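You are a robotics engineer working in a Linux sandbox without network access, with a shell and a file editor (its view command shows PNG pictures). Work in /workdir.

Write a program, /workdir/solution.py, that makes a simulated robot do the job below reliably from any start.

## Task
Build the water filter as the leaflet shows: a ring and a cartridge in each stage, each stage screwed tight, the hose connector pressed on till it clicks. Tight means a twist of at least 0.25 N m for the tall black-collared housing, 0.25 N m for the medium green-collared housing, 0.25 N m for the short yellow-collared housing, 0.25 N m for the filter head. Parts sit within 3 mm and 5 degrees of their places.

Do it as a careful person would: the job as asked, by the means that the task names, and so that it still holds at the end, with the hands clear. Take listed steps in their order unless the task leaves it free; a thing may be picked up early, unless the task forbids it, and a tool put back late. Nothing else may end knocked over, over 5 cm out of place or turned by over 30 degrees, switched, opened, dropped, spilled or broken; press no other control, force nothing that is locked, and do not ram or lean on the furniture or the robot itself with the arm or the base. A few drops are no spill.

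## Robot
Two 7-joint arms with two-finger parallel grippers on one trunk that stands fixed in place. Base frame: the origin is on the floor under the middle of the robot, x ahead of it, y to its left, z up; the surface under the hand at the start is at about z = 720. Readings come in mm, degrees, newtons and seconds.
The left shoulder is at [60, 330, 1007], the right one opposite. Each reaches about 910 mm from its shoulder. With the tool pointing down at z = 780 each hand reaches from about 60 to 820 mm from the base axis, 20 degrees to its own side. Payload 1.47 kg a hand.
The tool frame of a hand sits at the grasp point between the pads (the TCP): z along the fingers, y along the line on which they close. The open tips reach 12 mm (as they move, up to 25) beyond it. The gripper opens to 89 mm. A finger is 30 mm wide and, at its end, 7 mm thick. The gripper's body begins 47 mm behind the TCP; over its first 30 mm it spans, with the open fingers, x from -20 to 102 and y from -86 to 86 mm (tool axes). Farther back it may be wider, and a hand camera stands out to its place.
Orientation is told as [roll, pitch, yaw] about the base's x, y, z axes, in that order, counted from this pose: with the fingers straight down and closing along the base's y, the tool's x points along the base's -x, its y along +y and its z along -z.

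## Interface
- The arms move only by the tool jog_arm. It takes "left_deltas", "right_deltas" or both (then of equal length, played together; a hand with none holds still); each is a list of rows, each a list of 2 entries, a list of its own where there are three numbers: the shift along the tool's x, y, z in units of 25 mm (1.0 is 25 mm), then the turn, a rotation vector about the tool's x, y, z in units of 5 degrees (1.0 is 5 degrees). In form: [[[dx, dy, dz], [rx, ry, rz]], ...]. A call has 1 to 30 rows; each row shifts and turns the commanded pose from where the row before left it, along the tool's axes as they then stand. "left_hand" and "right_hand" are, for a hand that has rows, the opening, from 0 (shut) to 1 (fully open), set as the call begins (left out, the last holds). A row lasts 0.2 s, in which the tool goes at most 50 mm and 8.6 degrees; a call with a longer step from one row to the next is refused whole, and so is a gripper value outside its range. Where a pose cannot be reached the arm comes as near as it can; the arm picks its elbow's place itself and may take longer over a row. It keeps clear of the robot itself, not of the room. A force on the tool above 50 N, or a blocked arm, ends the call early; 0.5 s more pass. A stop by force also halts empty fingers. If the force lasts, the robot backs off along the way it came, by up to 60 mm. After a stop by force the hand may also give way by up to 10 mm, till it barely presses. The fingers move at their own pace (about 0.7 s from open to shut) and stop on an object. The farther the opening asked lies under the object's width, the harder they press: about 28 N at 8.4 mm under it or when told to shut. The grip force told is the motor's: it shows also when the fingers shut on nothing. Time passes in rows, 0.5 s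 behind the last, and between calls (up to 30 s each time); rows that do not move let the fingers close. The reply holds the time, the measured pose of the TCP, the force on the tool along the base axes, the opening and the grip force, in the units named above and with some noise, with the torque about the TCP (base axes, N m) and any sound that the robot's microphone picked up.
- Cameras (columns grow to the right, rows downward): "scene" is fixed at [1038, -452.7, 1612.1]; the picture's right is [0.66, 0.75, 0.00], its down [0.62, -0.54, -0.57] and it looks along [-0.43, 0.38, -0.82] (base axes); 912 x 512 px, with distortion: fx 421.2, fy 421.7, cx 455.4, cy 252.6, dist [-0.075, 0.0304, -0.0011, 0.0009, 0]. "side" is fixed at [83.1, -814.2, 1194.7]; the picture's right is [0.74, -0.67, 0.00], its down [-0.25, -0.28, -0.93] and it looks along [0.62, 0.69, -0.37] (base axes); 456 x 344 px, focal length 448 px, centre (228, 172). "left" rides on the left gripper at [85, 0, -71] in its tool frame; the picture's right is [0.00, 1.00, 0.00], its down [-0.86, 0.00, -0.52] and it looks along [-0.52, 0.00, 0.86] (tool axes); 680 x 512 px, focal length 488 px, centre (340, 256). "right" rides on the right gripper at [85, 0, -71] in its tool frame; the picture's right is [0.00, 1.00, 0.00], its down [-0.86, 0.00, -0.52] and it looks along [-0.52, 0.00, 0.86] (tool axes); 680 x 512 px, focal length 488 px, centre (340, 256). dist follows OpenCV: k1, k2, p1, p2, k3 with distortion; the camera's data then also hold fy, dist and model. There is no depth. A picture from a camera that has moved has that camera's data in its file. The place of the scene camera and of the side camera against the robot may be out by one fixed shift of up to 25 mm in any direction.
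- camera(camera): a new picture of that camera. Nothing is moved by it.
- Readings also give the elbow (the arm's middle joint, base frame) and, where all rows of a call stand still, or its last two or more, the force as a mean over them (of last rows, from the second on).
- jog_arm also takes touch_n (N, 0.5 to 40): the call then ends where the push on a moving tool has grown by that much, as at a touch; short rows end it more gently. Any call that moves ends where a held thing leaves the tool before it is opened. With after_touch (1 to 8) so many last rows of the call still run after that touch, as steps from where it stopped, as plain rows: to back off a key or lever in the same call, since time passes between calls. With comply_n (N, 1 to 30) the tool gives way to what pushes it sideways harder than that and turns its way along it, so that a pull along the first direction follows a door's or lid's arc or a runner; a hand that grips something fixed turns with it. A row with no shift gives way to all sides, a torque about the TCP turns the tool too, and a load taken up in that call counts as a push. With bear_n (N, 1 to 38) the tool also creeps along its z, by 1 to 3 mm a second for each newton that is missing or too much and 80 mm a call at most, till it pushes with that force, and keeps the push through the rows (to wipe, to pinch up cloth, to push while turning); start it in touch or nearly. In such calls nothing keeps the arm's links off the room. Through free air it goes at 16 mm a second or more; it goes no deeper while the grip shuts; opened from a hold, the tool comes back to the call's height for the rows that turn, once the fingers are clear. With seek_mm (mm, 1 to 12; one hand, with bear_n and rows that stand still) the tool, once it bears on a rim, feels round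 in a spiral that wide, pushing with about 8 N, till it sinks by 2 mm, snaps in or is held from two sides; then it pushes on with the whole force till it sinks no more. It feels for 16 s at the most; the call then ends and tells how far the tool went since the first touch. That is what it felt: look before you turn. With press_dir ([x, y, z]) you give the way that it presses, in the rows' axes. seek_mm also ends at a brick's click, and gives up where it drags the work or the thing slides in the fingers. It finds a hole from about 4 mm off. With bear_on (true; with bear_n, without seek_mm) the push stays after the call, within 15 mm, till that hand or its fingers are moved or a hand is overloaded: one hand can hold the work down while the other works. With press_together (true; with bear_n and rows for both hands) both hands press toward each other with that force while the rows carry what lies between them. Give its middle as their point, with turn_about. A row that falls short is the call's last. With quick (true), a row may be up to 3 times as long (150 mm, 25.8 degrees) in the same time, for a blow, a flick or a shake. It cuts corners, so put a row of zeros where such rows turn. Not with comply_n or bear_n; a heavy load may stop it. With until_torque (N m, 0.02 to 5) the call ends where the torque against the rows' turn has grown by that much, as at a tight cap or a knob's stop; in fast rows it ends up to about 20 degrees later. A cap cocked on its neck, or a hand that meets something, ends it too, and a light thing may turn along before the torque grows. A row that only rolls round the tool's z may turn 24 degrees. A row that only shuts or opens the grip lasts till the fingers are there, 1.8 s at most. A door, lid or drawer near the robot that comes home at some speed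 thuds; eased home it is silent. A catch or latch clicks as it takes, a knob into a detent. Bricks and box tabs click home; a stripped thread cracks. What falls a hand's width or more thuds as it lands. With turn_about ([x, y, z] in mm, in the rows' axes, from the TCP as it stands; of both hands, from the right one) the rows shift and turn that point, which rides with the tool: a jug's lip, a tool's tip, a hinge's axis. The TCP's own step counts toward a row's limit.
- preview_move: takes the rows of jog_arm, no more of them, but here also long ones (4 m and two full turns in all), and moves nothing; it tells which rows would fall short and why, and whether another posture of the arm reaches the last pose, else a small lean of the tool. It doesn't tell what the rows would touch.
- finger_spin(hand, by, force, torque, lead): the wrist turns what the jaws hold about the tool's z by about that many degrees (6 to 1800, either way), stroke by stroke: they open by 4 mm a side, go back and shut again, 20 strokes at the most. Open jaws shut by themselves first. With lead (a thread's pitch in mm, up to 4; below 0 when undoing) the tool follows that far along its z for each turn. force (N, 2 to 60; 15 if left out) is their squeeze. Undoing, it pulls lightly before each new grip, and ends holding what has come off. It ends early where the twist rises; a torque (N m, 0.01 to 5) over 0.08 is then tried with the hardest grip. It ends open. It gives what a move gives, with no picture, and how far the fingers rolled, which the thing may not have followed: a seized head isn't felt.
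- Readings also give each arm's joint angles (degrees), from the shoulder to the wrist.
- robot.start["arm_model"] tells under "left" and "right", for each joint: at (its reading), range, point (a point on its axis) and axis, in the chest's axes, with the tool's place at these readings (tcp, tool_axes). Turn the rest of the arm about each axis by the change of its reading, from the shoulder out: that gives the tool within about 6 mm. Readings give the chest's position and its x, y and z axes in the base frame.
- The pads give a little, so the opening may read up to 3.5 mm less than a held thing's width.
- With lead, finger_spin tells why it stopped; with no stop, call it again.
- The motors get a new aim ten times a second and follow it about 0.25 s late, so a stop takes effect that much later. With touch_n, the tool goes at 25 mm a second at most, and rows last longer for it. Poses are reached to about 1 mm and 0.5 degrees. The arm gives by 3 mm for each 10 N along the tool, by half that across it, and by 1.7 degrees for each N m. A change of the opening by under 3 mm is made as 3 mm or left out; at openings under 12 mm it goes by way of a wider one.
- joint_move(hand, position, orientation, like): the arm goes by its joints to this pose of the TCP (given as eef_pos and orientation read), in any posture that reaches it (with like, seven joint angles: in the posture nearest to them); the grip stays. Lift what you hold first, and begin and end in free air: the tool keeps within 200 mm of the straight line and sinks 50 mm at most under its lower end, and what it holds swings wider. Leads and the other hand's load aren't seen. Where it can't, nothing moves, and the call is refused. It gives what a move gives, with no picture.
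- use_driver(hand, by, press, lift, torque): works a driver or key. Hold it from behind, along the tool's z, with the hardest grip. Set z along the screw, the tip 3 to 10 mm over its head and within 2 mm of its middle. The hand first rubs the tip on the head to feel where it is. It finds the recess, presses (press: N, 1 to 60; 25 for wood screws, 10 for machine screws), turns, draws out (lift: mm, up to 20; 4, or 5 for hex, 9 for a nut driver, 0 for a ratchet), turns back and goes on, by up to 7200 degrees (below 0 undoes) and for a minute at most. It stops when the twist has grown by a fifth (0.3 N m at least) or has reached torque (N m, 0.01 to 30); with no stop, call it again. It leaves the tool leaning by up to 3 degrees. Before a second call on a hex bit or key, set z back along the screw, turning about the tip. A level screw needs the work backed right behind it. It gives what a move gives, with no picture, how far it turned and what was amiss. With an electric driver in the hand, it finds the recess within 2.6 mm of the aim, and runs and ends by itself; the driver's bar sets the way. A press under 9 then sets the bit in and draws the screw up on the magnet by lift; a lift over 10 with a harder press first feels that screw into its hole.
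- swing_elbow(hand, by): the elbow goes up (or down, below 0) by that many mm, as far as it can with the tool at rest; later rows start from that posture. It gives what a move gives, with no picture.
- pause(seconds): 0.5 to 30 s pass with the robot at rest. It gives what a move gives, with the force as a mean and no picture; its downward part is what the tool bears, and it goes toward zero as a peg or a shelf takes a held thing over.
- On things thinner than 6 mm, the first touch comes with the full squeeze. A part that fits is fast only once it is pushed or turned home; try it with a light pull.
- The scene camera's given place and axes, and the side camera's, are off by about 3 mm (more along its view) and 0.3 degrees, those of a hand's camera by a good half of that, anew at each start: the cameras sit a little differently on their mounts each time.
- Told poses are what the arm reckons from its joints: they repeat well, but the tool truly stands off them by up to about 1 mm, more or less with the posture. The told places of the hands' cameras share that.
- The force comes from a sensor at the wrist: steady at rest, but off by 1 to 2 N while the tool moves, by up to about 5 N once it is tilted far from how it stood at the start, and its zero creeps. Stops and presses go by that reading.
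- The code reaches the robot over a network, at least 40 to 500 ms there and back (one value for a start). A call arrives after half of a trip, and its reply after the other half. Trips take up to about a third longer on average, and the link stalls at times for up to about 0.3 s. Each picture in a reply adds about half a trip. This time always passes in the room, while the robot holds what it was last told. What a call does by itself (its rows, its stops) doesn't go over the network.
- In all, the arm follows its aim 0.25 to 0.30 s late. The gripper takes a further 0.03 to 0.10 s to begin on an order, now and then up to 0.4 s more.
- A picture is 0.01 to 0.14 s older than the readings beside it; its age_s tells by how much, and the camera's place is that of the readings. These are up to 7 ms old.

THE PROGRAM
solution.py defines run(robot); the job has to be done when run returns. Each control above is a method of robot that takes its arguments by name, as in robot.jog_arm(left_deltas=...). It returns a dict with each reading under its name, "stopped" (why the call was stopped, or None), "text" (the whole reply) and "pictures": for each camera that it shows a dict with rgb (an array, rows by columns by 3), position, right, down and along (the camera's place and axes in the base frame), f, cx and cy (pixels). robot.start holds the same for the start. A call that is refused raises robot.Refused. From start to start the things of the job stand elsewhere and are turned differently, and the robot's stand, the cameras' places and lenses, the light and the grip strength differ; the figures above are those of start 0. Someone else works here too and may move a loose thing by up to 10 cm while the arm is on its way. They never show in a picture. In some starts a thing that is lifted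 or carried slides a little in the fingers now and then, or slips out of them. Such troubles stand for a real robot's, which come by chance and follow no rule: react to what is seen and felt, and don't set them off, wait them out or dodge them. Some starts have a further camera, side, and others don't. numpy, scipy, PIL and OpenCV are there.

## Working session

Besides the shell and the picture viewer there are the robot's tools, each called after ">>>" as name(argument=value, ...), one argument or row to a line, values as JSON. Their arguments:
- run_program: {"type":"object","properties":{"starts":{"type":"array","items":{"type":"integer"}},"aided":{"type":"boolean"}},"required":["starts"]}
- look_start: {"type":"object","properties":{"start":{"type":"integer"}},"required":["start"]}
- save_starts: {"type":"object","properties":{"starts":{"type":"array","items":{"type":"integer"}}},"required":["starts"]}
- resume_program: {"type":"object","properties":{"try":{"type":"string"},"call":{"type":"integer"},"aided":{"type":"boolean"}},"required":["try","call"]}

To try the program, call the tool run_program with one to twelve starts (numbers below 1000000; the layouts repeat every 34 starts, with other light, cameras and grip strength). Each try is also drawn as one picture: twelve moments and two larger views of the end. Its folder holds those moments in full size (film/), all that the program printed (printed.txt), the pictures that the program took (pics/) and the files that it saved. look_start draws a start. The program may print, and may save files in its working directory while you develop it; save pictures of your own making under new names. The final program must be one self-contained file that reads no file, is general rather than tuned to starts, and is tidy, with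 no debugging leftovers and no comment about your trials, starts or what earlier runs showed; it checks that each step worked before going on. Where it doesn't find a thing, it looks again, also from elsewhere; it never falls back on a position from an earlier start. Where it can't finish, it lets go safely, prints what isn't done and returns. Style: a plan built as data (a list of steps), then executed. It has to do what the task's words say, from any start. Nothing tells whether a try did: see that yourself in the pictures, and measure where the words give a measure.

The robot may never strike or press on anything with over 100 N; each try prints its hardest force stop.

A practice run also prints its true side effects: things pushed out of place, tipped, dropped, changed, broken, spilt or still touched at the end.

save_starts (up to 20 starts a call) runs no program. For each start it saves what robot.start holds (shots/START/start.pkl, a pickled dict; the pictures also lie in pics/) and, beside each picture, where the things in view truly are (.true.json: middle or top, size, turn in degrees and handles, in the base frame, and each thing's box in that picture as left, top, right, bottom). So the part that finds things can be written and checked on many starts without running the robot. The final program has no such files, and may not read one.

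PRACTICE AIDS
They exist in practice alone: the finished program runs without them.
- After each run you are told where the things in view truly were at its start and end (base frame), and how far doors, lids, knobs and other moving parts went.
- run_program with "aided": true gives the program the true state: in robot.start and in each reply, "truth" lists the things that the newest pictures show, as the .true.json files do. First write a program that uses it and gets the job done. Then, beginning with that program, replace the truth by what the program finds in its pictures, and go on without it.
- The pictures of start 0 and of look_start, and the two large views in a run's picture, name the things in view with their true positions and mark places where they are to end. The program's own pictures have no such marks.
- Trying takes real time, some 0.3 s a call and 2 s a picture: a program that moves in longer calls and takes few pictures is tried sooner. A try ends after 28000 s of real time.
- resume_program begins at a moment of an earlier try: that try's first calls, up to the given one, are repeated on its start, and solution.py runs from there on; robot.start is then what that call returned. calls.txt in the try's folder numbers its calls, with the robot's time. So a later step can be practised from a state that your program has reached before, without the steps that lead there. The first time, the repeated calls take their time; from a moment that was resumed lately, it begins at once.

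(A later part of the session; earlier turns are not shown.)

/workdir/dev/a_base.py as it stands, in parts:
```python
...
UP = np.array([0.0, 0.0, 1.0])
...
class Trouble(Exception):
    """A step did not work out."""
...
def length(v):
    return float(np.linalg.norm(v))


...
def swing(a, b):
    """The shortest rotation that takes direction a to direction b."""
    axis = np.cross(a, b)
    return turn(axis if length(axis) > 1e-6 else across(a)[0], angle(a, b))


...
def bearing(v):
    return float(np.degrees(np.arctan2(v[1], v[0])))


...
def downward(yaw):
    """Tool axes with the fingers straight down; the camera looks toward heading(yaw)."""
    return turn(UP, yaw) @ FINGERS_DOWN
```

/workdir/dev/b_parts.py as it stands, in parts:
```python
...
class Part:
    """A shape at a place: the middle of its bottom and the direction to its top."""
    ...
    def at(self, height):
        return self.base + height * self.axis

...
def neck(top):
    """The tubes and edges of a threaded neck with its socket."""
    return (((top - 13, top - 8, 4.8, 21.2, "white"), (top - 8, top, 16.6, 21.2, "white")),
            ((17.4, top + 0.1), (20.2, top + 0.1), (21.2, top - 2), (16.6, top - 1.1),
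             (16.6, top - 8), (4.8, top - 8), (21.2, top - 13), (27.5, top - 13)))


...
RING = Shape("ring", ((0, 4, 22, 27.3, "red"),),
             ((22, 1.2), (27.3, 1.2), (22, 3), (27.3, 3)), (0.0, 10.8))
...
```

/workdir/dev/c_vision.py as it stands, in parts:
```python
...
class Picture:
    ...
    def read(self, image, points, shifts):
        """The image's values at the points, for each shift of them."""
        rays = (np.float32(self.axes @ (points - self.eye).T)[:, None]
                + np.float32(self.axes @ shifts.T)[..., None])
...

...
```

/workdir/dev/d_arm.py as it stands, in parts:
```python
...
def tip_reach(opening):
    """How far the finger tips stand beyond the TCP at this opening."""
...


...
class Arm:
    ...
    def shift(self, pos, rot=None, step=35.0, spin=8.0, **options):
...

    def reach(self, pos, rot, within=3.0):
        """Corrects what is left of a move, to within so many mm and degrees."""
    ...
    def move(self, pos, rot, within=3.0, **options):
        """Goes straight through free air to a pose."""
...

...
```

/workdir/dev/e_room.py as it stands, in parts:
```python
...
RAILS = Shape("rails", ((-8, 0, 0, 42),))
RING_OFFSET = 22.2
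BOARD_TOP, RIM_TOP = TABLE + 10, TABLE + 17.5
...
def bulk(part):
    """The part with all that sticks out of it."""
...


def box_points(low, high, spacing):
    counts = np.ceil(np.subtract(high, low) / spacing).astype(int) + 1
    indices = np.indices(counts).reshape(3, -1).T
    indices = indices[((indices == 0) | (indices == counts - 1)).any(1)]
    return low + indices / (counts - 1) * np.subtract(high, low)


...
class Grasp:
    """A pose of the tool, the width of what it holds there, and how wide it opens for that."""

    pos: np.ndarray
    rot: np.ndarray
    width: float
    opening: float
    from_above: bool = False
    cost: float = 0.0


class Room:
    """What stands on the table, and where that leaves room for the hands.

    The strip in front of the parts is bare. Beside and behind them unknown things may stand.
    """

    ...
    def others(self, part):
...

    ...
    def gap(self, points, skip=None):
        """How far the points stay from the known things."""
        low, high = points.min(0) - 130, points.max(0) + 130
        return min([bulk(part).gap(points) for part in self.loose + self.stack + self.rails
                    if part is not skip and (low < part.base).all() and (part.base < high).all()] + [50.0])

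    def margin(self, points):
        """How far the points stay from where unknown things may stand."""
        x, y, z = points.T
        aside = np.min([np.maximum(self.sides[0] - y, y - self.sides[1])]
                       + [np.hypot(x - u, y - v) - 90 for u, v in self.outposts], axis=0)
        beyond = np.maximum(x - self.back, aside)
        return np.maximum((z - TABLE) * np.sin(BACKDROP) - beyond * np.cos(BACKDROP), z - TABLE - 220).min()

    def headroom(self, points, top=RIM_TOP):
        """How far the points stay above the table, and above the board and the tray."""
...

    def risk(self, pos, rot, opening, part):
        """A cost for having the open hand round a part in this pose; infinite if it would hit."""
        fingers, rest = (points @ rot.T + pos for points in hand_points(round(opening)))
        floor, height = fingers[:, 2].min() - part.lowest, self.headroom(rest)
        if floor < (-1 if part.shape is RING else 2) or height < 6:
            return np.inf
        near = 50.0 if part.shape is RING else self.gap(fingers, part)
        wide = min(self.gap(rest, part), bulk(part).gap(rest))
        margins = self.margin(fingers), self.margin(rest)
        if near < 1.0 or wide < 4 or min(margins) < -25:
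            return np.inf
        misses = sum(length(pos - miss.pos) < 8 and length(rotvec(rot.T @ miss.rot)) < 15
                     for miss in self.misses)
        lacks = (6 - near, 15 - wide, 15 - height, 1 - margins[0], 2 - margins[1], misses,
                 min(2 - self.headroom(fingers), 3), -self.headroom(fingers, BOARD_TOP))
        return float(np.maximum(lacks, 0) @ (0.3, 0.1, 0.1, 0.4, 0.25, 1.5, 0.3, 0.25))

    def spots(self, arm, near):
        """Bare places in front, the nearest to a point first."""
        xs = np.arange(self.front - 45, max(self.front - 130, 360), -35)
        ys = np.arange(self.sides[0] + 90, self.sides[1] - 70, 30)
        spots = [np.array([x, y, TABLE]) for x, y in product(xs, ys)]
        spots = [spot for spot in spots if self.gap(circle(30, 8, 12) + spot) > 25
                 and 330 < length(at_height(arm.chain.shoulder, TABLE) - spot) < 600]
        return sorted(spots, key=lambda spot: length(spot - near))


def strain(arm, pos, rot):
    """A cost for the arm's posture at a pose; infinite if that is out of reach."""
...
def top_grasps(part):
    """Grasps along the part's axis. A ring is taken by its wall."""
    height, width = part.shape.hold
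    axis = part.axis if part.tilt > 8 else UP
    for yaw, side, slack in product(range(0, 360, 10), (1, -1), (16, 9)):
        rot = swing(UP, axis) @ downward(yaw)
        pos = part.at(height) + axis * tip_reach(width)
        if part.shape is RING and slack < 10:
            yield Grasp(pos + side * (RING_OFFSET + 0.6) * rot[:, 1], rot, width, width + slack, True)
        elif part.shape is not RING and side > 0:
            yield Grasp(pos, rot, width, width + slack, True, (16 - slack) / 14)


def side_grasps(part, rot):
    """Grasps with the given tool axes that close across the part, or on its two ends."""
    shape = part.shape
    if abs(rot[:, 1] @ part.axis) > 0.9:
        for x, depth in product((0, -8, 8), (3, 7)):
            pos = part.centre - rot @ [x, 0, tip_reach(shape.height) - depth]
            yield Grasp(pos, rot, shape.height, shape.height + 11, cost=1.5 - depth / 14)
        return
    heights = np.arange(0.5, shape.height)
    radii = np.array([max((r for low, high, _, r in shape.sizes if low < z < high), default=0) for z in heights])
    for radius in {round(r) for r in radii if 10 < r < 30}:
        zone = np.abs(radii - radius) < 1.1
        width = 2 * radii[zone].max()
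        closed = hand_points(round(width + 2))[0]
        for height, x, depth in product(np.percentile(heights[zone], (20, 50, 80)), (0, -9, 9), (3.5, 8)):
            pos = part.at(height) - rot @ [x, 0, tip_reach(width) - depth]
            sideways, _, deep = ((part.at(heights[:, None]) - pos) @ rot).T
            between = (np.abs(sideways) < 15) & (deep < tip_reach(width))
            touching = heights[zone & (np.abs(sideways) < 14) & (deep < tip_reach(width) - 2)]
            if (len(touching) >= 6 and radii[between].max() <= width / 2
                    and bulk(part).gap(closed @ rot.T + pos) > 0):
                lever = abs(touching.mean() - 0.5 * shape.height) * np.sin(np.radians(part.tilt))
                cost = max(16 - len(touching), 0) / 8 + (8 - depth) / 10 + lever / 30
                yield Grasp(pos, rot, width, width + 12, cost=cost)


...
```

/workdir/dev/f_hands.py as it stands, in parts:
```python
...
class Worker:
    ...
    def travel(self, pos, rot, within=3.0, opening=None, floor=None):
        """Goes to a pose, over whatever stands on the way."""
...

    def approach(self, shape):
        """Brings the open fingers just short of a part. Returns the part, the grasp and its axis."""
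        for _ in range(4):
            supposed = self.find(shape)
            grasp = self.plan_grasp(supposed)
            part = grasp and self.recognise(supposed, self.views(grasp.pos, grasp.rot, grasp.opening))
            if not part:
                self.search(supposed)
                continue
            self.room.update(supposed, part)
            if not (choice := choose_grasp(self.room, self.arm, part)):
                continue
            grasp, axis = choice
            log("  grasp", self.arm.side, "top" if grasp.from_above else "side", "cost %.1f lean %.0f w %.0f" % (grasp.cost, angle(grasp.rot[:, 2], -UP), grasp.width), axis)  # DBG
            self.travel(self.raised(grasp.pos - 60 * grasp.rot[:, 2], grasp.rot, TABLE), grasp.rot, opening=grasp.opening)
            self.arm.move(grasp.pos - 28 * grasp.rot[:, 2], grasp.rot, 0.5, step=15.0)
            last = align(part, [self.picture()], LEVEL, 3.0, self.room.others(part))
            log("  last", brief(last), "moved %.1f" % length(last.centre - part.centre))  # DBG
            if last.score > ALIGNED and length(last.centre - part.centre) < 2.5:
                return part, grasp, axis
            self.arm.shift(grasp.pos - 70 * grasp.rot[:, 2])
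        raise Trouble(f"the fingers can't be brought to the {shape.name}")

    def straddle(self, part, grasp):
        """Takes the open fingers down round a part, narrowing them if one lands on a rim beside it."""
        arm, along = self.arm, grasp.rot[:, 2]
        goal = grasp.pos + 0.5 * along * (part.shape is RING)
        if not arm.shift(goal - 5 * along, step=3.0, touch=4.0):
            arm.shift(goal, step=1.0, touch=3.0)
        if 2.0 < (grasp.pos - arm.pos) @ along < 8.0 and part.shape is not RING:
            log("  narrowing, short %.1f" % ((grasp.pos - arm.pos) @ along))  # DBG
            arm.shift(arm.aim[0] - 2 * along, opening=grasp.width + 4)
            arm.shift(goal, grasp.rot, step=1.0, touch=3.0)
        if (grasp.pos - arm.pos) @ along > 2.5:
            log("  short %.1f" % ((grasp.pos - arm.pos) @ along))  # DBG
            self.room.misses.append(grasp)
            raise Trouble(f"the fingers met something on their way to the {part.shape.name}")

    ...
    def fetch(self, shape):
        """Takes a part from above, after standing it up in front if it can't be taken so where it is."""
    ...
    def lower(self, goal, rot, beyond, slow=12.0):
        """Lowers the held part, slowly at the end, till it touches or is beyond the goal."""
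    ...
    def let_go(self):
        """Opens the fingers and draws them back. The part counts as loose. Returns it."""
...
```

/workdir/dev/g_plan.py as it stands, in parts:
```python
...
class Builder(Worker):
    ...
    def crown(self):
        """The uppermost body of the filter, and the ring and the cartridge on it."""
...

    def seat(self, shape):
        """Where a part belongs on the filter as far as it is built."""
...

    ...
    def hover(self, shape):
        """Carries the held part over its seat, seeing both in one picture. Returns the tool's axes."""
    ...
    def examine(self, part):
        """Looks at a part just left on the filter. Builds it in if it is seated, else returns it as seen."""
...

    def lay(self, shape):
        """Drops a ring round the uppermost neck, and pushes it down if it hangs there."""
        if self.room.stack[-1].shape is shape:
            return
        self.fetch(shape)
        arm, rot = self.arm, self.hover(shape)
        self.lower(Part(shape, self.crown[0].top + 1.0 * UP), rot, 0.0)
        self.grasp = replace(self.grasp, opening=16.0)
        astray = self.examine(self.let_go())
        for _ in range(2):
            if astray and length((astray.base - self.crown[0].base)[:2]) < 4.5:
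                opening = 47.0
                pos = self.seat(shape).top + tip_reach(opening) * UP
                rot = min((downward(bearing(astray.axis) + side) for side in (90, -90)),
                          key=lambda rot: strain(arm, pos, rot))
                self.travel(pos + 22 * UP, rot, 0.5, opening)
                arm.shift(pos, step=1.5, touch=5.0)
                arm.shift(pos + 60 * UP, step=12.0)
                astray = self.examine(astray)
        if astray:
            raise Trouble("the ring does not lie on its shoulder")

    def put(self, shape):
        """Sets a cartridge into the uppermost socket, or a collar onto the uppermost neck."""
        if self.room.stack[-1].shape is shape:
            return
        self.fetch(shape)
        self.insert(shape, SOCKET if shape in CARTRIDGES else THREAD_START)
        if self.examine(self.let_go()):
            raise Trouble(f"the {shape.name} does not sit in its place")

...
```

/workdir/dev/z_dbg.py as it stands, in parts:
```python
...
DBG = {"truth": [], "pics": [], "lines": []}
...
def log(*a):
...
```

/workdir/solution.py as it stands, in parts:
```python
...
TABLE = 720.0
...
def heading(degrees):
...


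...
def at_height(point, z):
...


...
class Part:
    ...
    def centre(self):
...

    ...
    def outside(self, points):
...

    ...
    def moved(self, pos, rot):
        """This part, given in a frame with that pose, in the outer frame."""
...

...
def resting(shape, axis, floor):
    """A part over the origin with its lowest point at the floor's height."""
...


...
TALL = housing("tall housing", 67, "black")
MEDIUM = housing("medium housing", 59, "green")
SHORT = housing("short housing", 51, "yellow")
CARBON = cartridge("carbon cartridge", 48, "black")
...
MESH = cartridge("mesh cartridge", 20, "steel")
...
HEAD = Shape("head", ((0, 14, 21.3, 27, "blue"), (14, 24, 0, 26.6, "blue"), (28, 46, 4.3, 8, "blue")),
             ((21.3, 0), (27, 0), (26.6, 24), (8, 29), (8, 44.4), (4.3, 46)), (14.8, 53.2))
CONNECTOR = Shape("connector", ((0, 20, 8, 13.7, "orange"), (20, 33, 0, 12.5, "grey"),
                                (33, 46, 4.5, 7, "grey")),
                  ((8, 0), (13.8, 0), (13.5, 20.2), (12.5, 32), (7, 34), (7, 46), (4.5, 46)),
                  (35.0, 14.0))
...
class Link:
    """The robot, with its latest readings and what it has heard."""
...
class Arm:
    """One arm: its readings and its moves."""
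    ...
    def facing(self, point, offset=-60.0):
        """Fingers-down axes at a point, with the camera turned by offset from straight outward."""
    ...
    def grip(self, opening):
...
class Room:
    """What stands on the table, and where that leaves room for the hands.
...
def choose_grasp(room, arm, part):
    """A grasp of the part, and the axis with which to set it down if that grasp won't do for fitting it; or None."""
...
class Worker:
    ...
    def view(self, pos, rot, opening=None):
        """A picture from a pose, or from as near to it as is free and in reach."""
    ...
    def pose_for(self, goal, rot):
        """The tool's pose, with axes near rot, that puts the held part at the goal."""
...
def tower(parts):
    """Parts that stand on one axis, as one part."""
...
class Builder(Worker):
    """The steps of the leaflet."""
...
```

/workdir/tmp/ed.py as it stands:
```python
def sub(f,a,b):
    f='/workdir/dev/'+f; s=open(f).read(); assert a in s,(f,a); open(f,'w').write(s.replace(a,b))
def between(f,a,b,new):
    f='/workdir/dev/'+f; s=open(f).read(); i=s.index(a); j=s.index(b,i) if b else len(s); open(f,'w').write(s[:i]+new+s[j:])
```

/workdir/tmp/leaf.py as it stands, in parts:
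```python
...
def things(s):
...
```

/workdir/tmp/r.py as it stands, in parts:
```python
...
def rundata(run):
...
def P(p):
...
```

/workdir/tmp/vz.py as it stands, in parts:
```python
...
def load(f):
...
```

View /workdir/tmp/m.png

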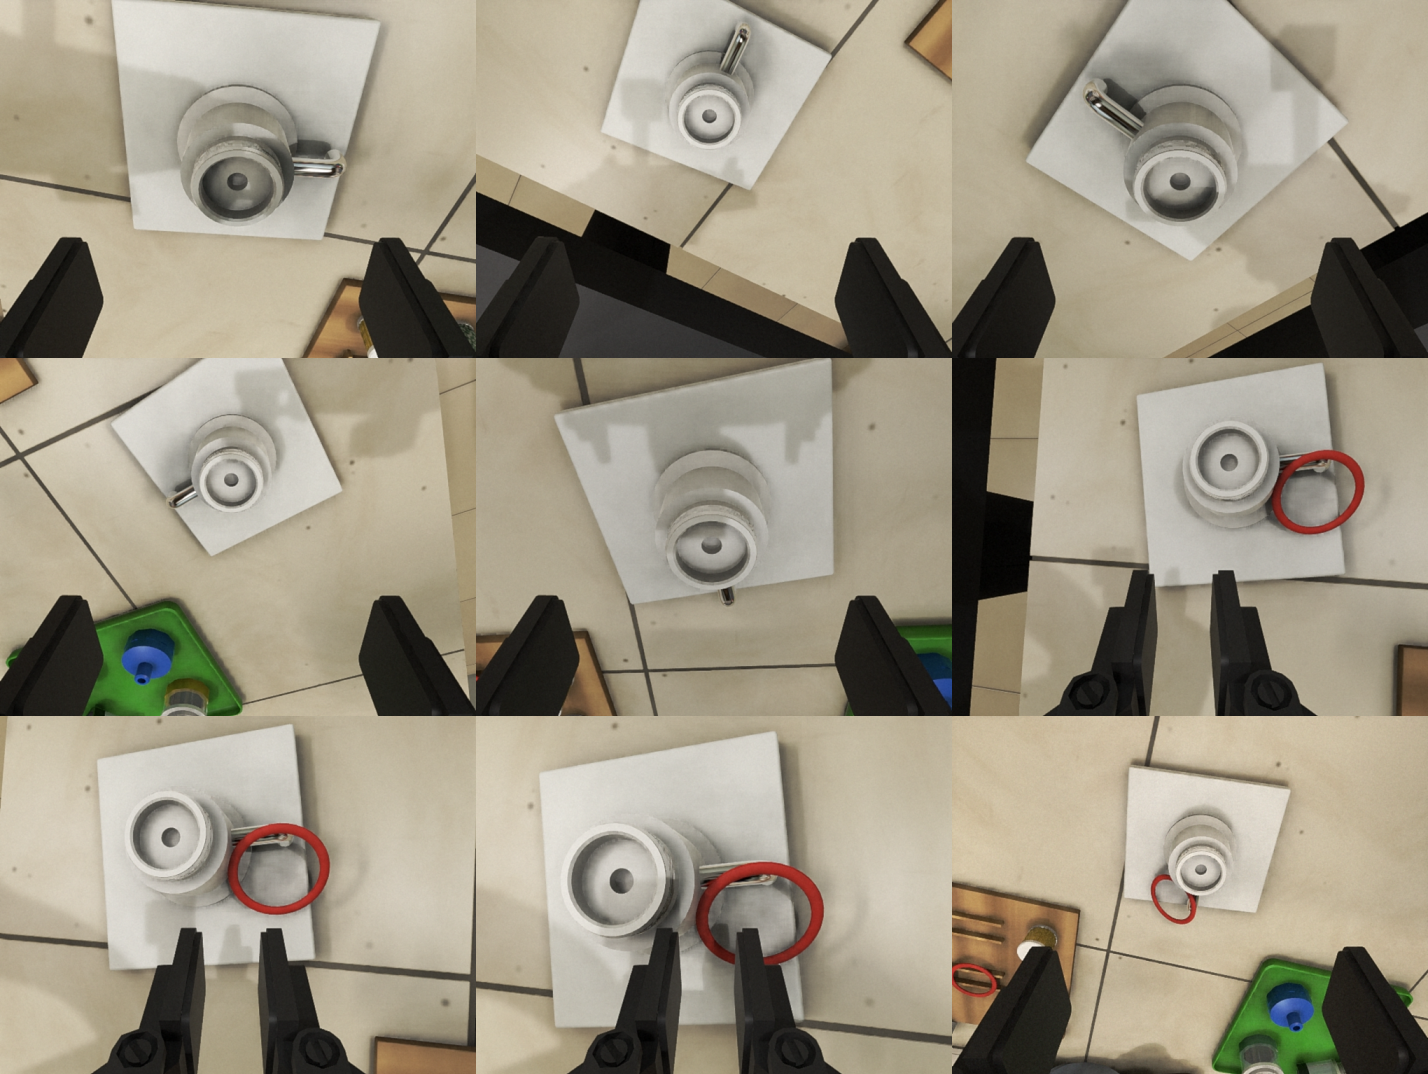

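```bash
cd /workdir; cat > tmp/e.py <<'EOF'
exec(open('/workdir/tmp/ed.py').read())
sub('e_room.py','''def box_points(low, high, spacing):''','''def clearance(points, parts):
    """How far the points stay from the parts, up to 50."""
    low, high = points.min(0) - 130, points.max(0) + 130
    return min([part.gap(points) for part in parts
                if (low < part.base).all() and (part.base < high).all()] + [50.0])


def box_points(low, high, spacing):''')
between('e_room.py','''        """How far the points stay from the known things."""''','''    def margin(''','''        """How far the points stay from the known things and all that may stick out of them."""
        return clearance(points, map(bulk, self.others(skip) + self.rails))

''')
between('e_room.py','''        near = 50.0 if part.shape is RING''','''    def spots(''','''        tips = fingers + 6 * UP if part.shape is RING else fingers
        near, wide = self.gap(tips, part), min(self.gap(rest, part), bulk(part).gap(rest))
        margins = self.margin(fingers), self.margin(rest)
        if wide < 4 or min(margins) < -25 or near < 1 and clearance(tips, self.others(part)) < 1:
            return np.inf
        lacks = (6 - near if near >= 1 else 12, 15 - wide, 15 - height, 1 - margins[0], 2 - margins[1],
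                 min(2 - self.headroom(fingers), 3), -self.headroom(fingers, BOARD_TOP))
        return (float(np.maximum(lacks, 0) @ (0.3, 0.1, 0.1, 0.4, 0.25, 0.3, 0.25))
                + sum(2.5 * miss.likeness(pos, rot) for miss in self.misses))

''')
sub('e_room.py','''    from_above: bool = False
    cost: float = 0.0
''','''    from_above: bool = False
    cost: float = 0.0

    def likeness(self, pos, rot):
        """How nearly another pose puts the fingers at the same places: 0 to 1."""
        apart = (length(pos - self.pos) + 20 * length(rot[:, 2] - self.rot[:, 2])
                 + self.opening / 2 * length(np.cross(rot[:, 1], self.rot[:, 1])))
        return max(1 - apart / 25, 0)
''')
between('e_room.py','''    for yaw, side, slack in product(range(0, 360, 10)''','''def side_grasps(''','''    pos = part.at(height) + axis * tip_reach(width)
    for rot in (swing(UP, axis) @ downward(yaw) for yaw in range(0, 360, 10)):
        if part.shape is RING:
            for side in (1, -1):
                yield Grasp(pos + side * RING_OFFSET * rot[:, 1], rot, width, width + 9, True)
        else:
            for slack in (16, 9):
                yield Grasp(pos, rot, width, width + slack, True, (16 - slack) / 14)


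''')
sub('e_room.py','RING_OFFSET = 22.2','RING_OFFSET = 22.8')
sub('f_hands.py','''            self.arm.move(grasp.pos - 28 * grasp.rot[:, 2], grasp.rot, 0.5, step=15.0)
''','''            if self.arm.shift(grasp.pos - 28 * grasp.rot[:, 2], step=5.0, touch=6.0):
                raise self.missed(grasp, f"the hand met something over the {shape.name}")
            self.arm.reach(grasp.pos - 28 * grasp.rot[:, 2], grasp.rot, 0.5)
''')
sub('f_hands.py','''    def approach(self, shape):''','''    def missed(self, grasp, reason):
        """The trouble of a grasp that failed; grasps like it are avoided from now on."""
        self.room.misses.append(grasp)
        return Trouble(reason)

    def approach(self, shape):''')
sub('f_hands.py','''            self.room.misses.append(grasp)
            raise Trouble(f"the fingers met something on their way to the {part.shape.name}")''','''            raise self.missed(grasp, f"the fingers met something on their way to the {part.shape.name}")''')
sub('f_hands.py','''            self.room.misses.append(grasp)
            raise Trouble(f"the fingers did not close on the {shape.name}")''','''            raise self.missed(grasp, f"the fingers did not close on the {shape.name}")''')
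between('g_plan.py','''    def lay(self, shape):''','''    def put(self, shape):''','''    def settle_ring(self):
        """Pushes a ring down that hangs on the uppermost neck. Returns whether one lies on its shoulder."""
        arm, opening = self.arm, 47.0
        for _ in range(2):
            for ring in self.room.loose:
                if ring.shape is RING and length((ring.base - self.crown[0].base)[:2]) < 4.5:
                    pos = self.seat(RING).top + tip_reach(opening) * UP
                    rot = min((downward(bearing(ring.axis) + side) for side in (90, -90)),
                              key=lambda rot: strain(arm, pos, rot))
                    self.travel(pos + 22 * UP, rot, 0.5, opening)
                    arm.shift(pos, step=1.5, touch=5.0)
                    arm.shift(pos + 60 * UP, step=12.0)
                    self.examine(ring)
        return self.room.stack[-1].shape is RING

    def lay(self, shape):
        """Drops a ring round the uppermost neck."""
        if not self.holding and self.settle_ring():
            return
        self.fetch(shape)
        self.lower(Part(shape, self.crown[0].top + 1.0 * UP), self.hover(shape), 0.0)
        self.grasp = replace(self.grasp, opening=16.0)
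        self.examine(self.let_go())
        if not self.settle_ring():
            raise Trouble("the ring does not lie on its shoulder")

''')
sub('g_plan.py','''        self.lower(Part(shape, self.crown[0].top + 1.0 * UP), self.hover(shape), 0.0)
''','''        rot = self.hover(shape)
        self.lower(Part(shape, self.crown[0].top + 1.0 * UP), rot, 0.0)
''')
EOF
python3 tmp/e.py; grep -n RING_OFFSET dev/*.py tmp/mock.py; sed -n 1,200p tmp/mock.py
```

```text
dev/e_room.py:5:RING_OFFSET = 22.8
dev/e_room.py:157:                yield Grasp(pos + side * RING_OFFSET * rot[:, 1], rot, width, width + 9, True)
"""kinematic stand-in: checks logic, row limits, reach, clearance. usage: mock.py S..."""
import sys,glob,json,pickle,time,io,contextlib,traceback,numpy as np
src=''.join(open(f).read() for f in sorted(glob.glob('/workdir/dev/[a-g]_*.py')))+open('/workdir/dev/z_dbg.py').read()
exec(compile(src,'SRC','exec'),globals())
def tpart(t):
    sh=NAMES[t['name']]; a=turn(UP,t['yaw'])@turn([1,0,0],t['tilt'])@UP; c=np.array(t['centre'],float)
    if t['tilt']==0: c[2]=t['foot_top_z'][0]+sh.height/2
    return Part(sh,c-a*sh.height/2,a,0.8)
class Mock:
    class Refused(Exception): pass
    def __init__(m,s):
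        m.start=S=pickle.load(open(f'/workdir/shots/{s}/start.pkl','rb')); T={}
        for f in glob.glob(f'/workdir/shots/{s}/pics/*.true.json'):
            j=json.load(open(f)); j=j if isinstance(j,list) else j['things']
            for t in j:
                if t['name'] in NAMES: T[t['name'],tuple(t['centre'])]=t
        m.parts=[tpart(t) for t in T.values()]; m.r={k:v for k,v in S.items() if k!='pictures'}; m.r.update(stopped=None,text='')
        m.ch={h:Chain(S,h) for h in('left','right')}; m.pose={}; m.turned=0; m.calls=0; m.notes=[]; m.z0=None
    def put(m,h,pos,rot,j):
        m.pose[h]=pos,rot; m.r[h+'_eef_pos']=pos.copy(); m.r[h+'_orientation']=Rotation.from_matrix(rot@FINGERS_DOWN).as_euler('xyz',degrees=True); m.r[h+'_joint angles']=j
    def joint_move(m,hand,position,orientation,like):
        m.put(hand,np.array(position),Rotation.from_euler('xyz',orientation,degrees=True).as_matrix()@FINGERS_DOWN,np.array(like)); m.r['time_s']+=4; return dict(m.r)
    def camera(m,camera):
        m.r['time_s']+=.5; return {'pictures':{camera:dict(m.start['pictures'][camera])}}
    def jog_arm(m,**k):
        h='left' if 'left_deltas' in k else 'right'; rows=np.array(k[h+'_deltas'],float); assert 1<=len(rows)<=30,len(rows)
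        b=DBG['b']; m.r['stopped']=None; fr=sys._getframe(); names=[]
        while fr: names.append(fr.f_code.co_name); fr=fr.f_back
        scr='screw' in names
        if h+'_hand' in k:
            w=k[h+'_hand']*89
            if 'take' in names and 'approach' not in names and w<m.r[h+'_width']: w+=10
            if scr and w==0: w=b.room.stack[-1].shape.hold[1]; m.z0=m.pose[h][0][2]
            else: m.z0=None
            m.r[h+'_width']=w
        pos,rot=m.pose[h]; j=m.r[h+'_joint angles']
        if not scr: m.turned=0
        for sh,tw in rows:
            assert length(sh)<=2.0001,sh; pure=length(tw[:2])<1e-6
            assert length(tw)*5<=(24 if pure else 8.6),tw
            pos,rot=pos+25*rot@sh,rot@turn(tw,5*length(tw)); m.r['time_s']+=.2
            if length(sh)+length(tw)>0:
                j2=m.ch[h].follow(j,pos,rot)
                if j2 is None or abs(j2[6])>178: m.notes.append('reach %s %s z%s j%s %s %s'%(h,pos.round(),rot[:,2].round(1),j.round(),j2 is not None,[n for n in names[4:7]]))
                if j2 is not None: j=j2
                if b.room and not scr and ('travel' in names or 'hover' in names and 'travel' not in names):
                    cl=np.vstack(hand_points(round(m.r[h+'_width'])))[::3]@rot.T+pos
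                    if b.room.gap(cl)<1 or cl[:,2].min()<722: m.notes.append('near %.0f %s %s'%(b.room.gap(cl),pos.round(),names[3:8]))
            if scr and m.z0:
                m.turned+=tw[2]*5
                if 'until_torque' in k and m.turned>1080: m.r['stopped']='torque'; m.turned=1080; break
        m.r[h+'_ft_torque']=[0,0,max(m.turned-1080,0)*.1 if m.z0 else 0]
        f=0
        if scr and m.z0 and 'tighten' in names: f=(m.z0-pos[2])/.42
        if 'press' in names and 'fetch' not in names and b.held: f=max(b.seat(CONNECTOR).base[2]+3-b.held.moved(pos,rot).base[2],0)/.42
        m.r['heard']='snap' if f>25 else None
        m.r[h+'_contact_force']=[0,0,f]
        m.put(h,pos,rot,j); m.r['time_s']+=.7; m.calls+=1
        return dict(m.r)
def align(part,*a,**k): return replace(part,score=0.8)
def fit(part,*a,**k): return replace(part,score=0.8)
def identify(shapes,*a): return [p for p in M.parts if p.shape in shapes]
def mount_error(*a): return np.zeros(6)
def end_log(): pass
for s in [int(a) for a in sys.argv[1:] if a!='v']:
    M=Mock(s); out=io.StringIO(); t0=time.time()
    with contextlib.redirect_stdout(out):
        try: run(M)
        except Exception: print(traceback.format_exc()[-900:])
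    L=out.getvalue().splitlines()
    print(s,'t %.0f calls %d cpu %.0f'%(M.r['time_s'],M.calls,time.time()-t0),'side:',[l.split()[4:10:5] for l in L if 'grasp' in l and ' side ' in l].__len__(),'|',*[l[:150] for l in L if not l[:4].strip().isdigit()][:14],sep=' ')
    for n in M.notes[:3]: print('    ',len(M.notes),n)
    if 'v' in sys.argv: print('\n'.join(l[:170] for l in L if 'grasp' in l and ' side ' in l or 'set down' in l))
```

```bash
cd /workdir; cat > dev/z_stress.py <<'EOF'
import random
_hover, DROPPED = Builder.hover, set()
def _stress_hover(self, shape):
    rnd = DBG.setdefault("rnd", random.Random(int(self.link.robot.start["left_eef_pos"][0] * 10)))
    key = len(self.room.stack)
    if key not in DROPPED:
        DROPPED.add(key)
        if rnd.random() < 0.35:
            arm = self.arm
            top = tower(self.room.stack).top
            pos, rot = self.pose_for(Part(shape, top + 16 * UP), arm.facing(top))
            target, t = pos + rot @ [-40, 0, 0], rnd.uniform(0.25, 1.0)
            self.view(at_height(arm.pos * (1 - t) + target * t, max(target[2], arm.pos[2])), rot)
            log("  DROP", shape.name, self.held.moved(arm.pos, arm.rot).centre.round(), "tower", top.round())
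            arm.grip(self.grasp.opening + 4)
            arm.grip(0.0)
            raise Trouble("test drop")
    return _hover(self, shape)
Builder.hover = _stress_hover
EOF
cat > build.py <<'EOF'
import glob,sys
final='final' in sys.argv
src=''.join(open(f).read() for f in sorted(glob.glob('/workdir/dev/[a-g]_*.py')))
if final: src=''.join(l for l in src.splitlines(True) if not l.rstrip().endswith('# DBG'))
else: src+=open('/workdir/dev/z_dbg.py').read()
if 'stress' in sys.argv: src+=open('/workdir/dev/z_stress.py').read()
compile(src,'s','exec'); open('/workdir/solution.py','w').write(src); print(len(src.splitlines()),'lines')
EOF
export OMP_NUM_THREADS=1 OPENBLAS_NUM_THREADS=1; (python3 tmp/mock.py 1 3 5 6 7 11 > tmp/o1.txt &  python3 tmp/mock.py 12 14 15 16 21 22 > tmp/o2.txt; wait); cat tmp/o1.txt tmp/o2.txt
cat > tmp/g.py <<'EOF'
exec(open('tmp/r.py').read())
S=pickle.load(open('shots/24/start.pkl','rb'))
class R: start=S
link=Link(R); arms=Arm(link,'left'),Arm(link,'right')
D=rundata('runs/018_start24'); q=P(D[117]); room=Room(P(D[20]).loose); room.loose=list(q.loose); room.stack=q.stack
ring=min(room.loose,key=lambda p:length(p.centre-[458,52,751]))
for i in range(4):
    g=choose_grasp(room,arms[0],ring)[0]; print(g.pos+25*g.rot[:,2]-room.stack[0].base,g.rot[:,0],g.rot[:,2],g.cost); room.misses.append(g)
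room.misses=[]; room.loose.remove(ring)
foot=room.stack[0]; st=[foot,Part(TALL,foot.at(55.5)),Part(MEDIUM,foot.at(113)),Part(SHORT,foot.at(162.5)),Part(HEAD,foot.at(204))]
for sh,lying in ((RING,0),(MESH,0),(MESH,1),(CARBON,1),(SHORT,0),(SHORT,1),(SHORT,2),(HEAD,0),(HEAD,2),(CONNECTOR,1)):
  for n in (1,2,3,4,5):
    if (sh is CONNECTOR)!=(n==5) or sh in(MESH,HEAD) and n!=4 or sh is CARBON and n!=1 or sh is SHORT and n!=3: continue
    room.stack=st[:n]; out=[]
    for d in (0,8,16,30,50,70):
      res=''
      for b,ya in ((-60,0),(-90,50),(70,100),(20,200)):
        ax=[UP,heading(ya),-UP][lying]; p=resting(sh,ax,TABLE+14); dd=20
        while foot.gap(p.moved(at_height(foot.base,0)+dd*heading(b),np.eye(3)).outside(sh.hull)+UP*6)<d+1 and dd<250 and (d<20 or 1):
            pp=p.moved(at_height(foot.base,0)+dd*heading(b),np.eye(3)); pts=pp.outside(sh.hull)
            if np.hypot(*(pts-foot.base).T[:2]).min()>33+d: break
            dd+=2
        dd=20
        while np.hypot(*(p.moved(dd*heading(b),np.eye(3)).outside(sh.hull)).T[:2]).min()<33+d: dd+=2
        if d>30: p=resting(sh,ax,TABLE)
        p=p.moved(at_height(foot.base,0)+dd*heading(b),np.eye(3)); room.loose.append(p)
        c=[choose_grasp(room,a,p) for a in arms]; room.loose.remove(p)
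        c=[x for x in c if x]; res+='-' if not c else 'T' if c[0][0].from_above else 's'
      out.append(res)
    print(sh.name,lying,n,*out,flush=True)
EOF
python3 tmp/g.py
```

```text
1 t 1214 calls 441 cpu 12 side: 3 | The filter is built.
3 t 1150 calls 427 cpu 11 side: 2 | The filter is built.
5 t 1245 calls 454 cpu 13 side: 4 | The filter is built.
6 t 1096 calls 402 cpu 6 side: 0 | The filter is built.
7 t 1226 calls 452 cpu 13 side: 4 | The filter is built.
11 t 1219 calls 452 cpu 13 side: 4 | The filter is built.
12 t 1178 calls 439 cpu 11 side: 3 | The filter is built.
14 t 1220 calls 452 cpu 13 side: 4 | The filter is built.
15 t 1229 calls 453 cpu 14 side: 4 | The filter is built.
16 t 1087 calls 400 cpu 5 side: 0 | The filter is built.
21 t 1241 calls 453 cpu 16 side: 4 | The filter is built.
22 t 1189 calls 432 cpu 13 side: 2 | The filter is built.
[72.67 -4.01 29.08] [-0.28  0.78  0.56] [-0.19  0.53 -0.83] 4.383616510321797
[56.36  7.42 40.18] [-0.96  0.09  0.28] [-0.19  0.53 -0.83] 4.702234974277903
[44.78  5.9  41.88] [-0.94 -0.34 -0.  ] [-0.19  0.53 -0.83] 5.556633777769511
[ 73.58 -10.54  24.69] [0.06 0.85 0.53] [-0.19  0.53 -0.83] 5.839774354805144
ring 0 1 TTTT TTTT TTTT TTTT TTTT TTTT
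ring 0 2 TTTT TTTT TTTT TTTT TTTT TTTT
ring 0 3 ---- TTTT TTTT TTTT TTTT TTTT
ring 0 4 ---- TTTT TTTT TTTT TTTT TTTT
mesh cartridge 0 4 ssss ssss ssss TTTT TTTT TTTT
mesh cartridge 1 4 ssss ssss ssss ssss ssss ssss
carbon cartridge 1 1 ssss ssss ssss ssss ssss ssss
short housing 0 3 TTTT TTTT TTTT TTTT TTTT TTTT
short housing 1 3 ssss ssss ssss ssss ssss ssss
short housing 2 3 ssss ssss ssss ssss ssss ssss
head 0 4 ssss ssss ssss TTTT TTTT TTTT
head 2 4 ssss ssss ssss ssss ssss ssss
Still running in the background as job /tmp/bash_jobs.1000/82006b273c7b (pid 4464).
```

```bash
cd /workdir; kill -- -$(cat /tmp/bash_jobs.1000/82006b273c7b/pid) 2>/dev/null; python3 build.py stress
```

```text
1843 lines
```

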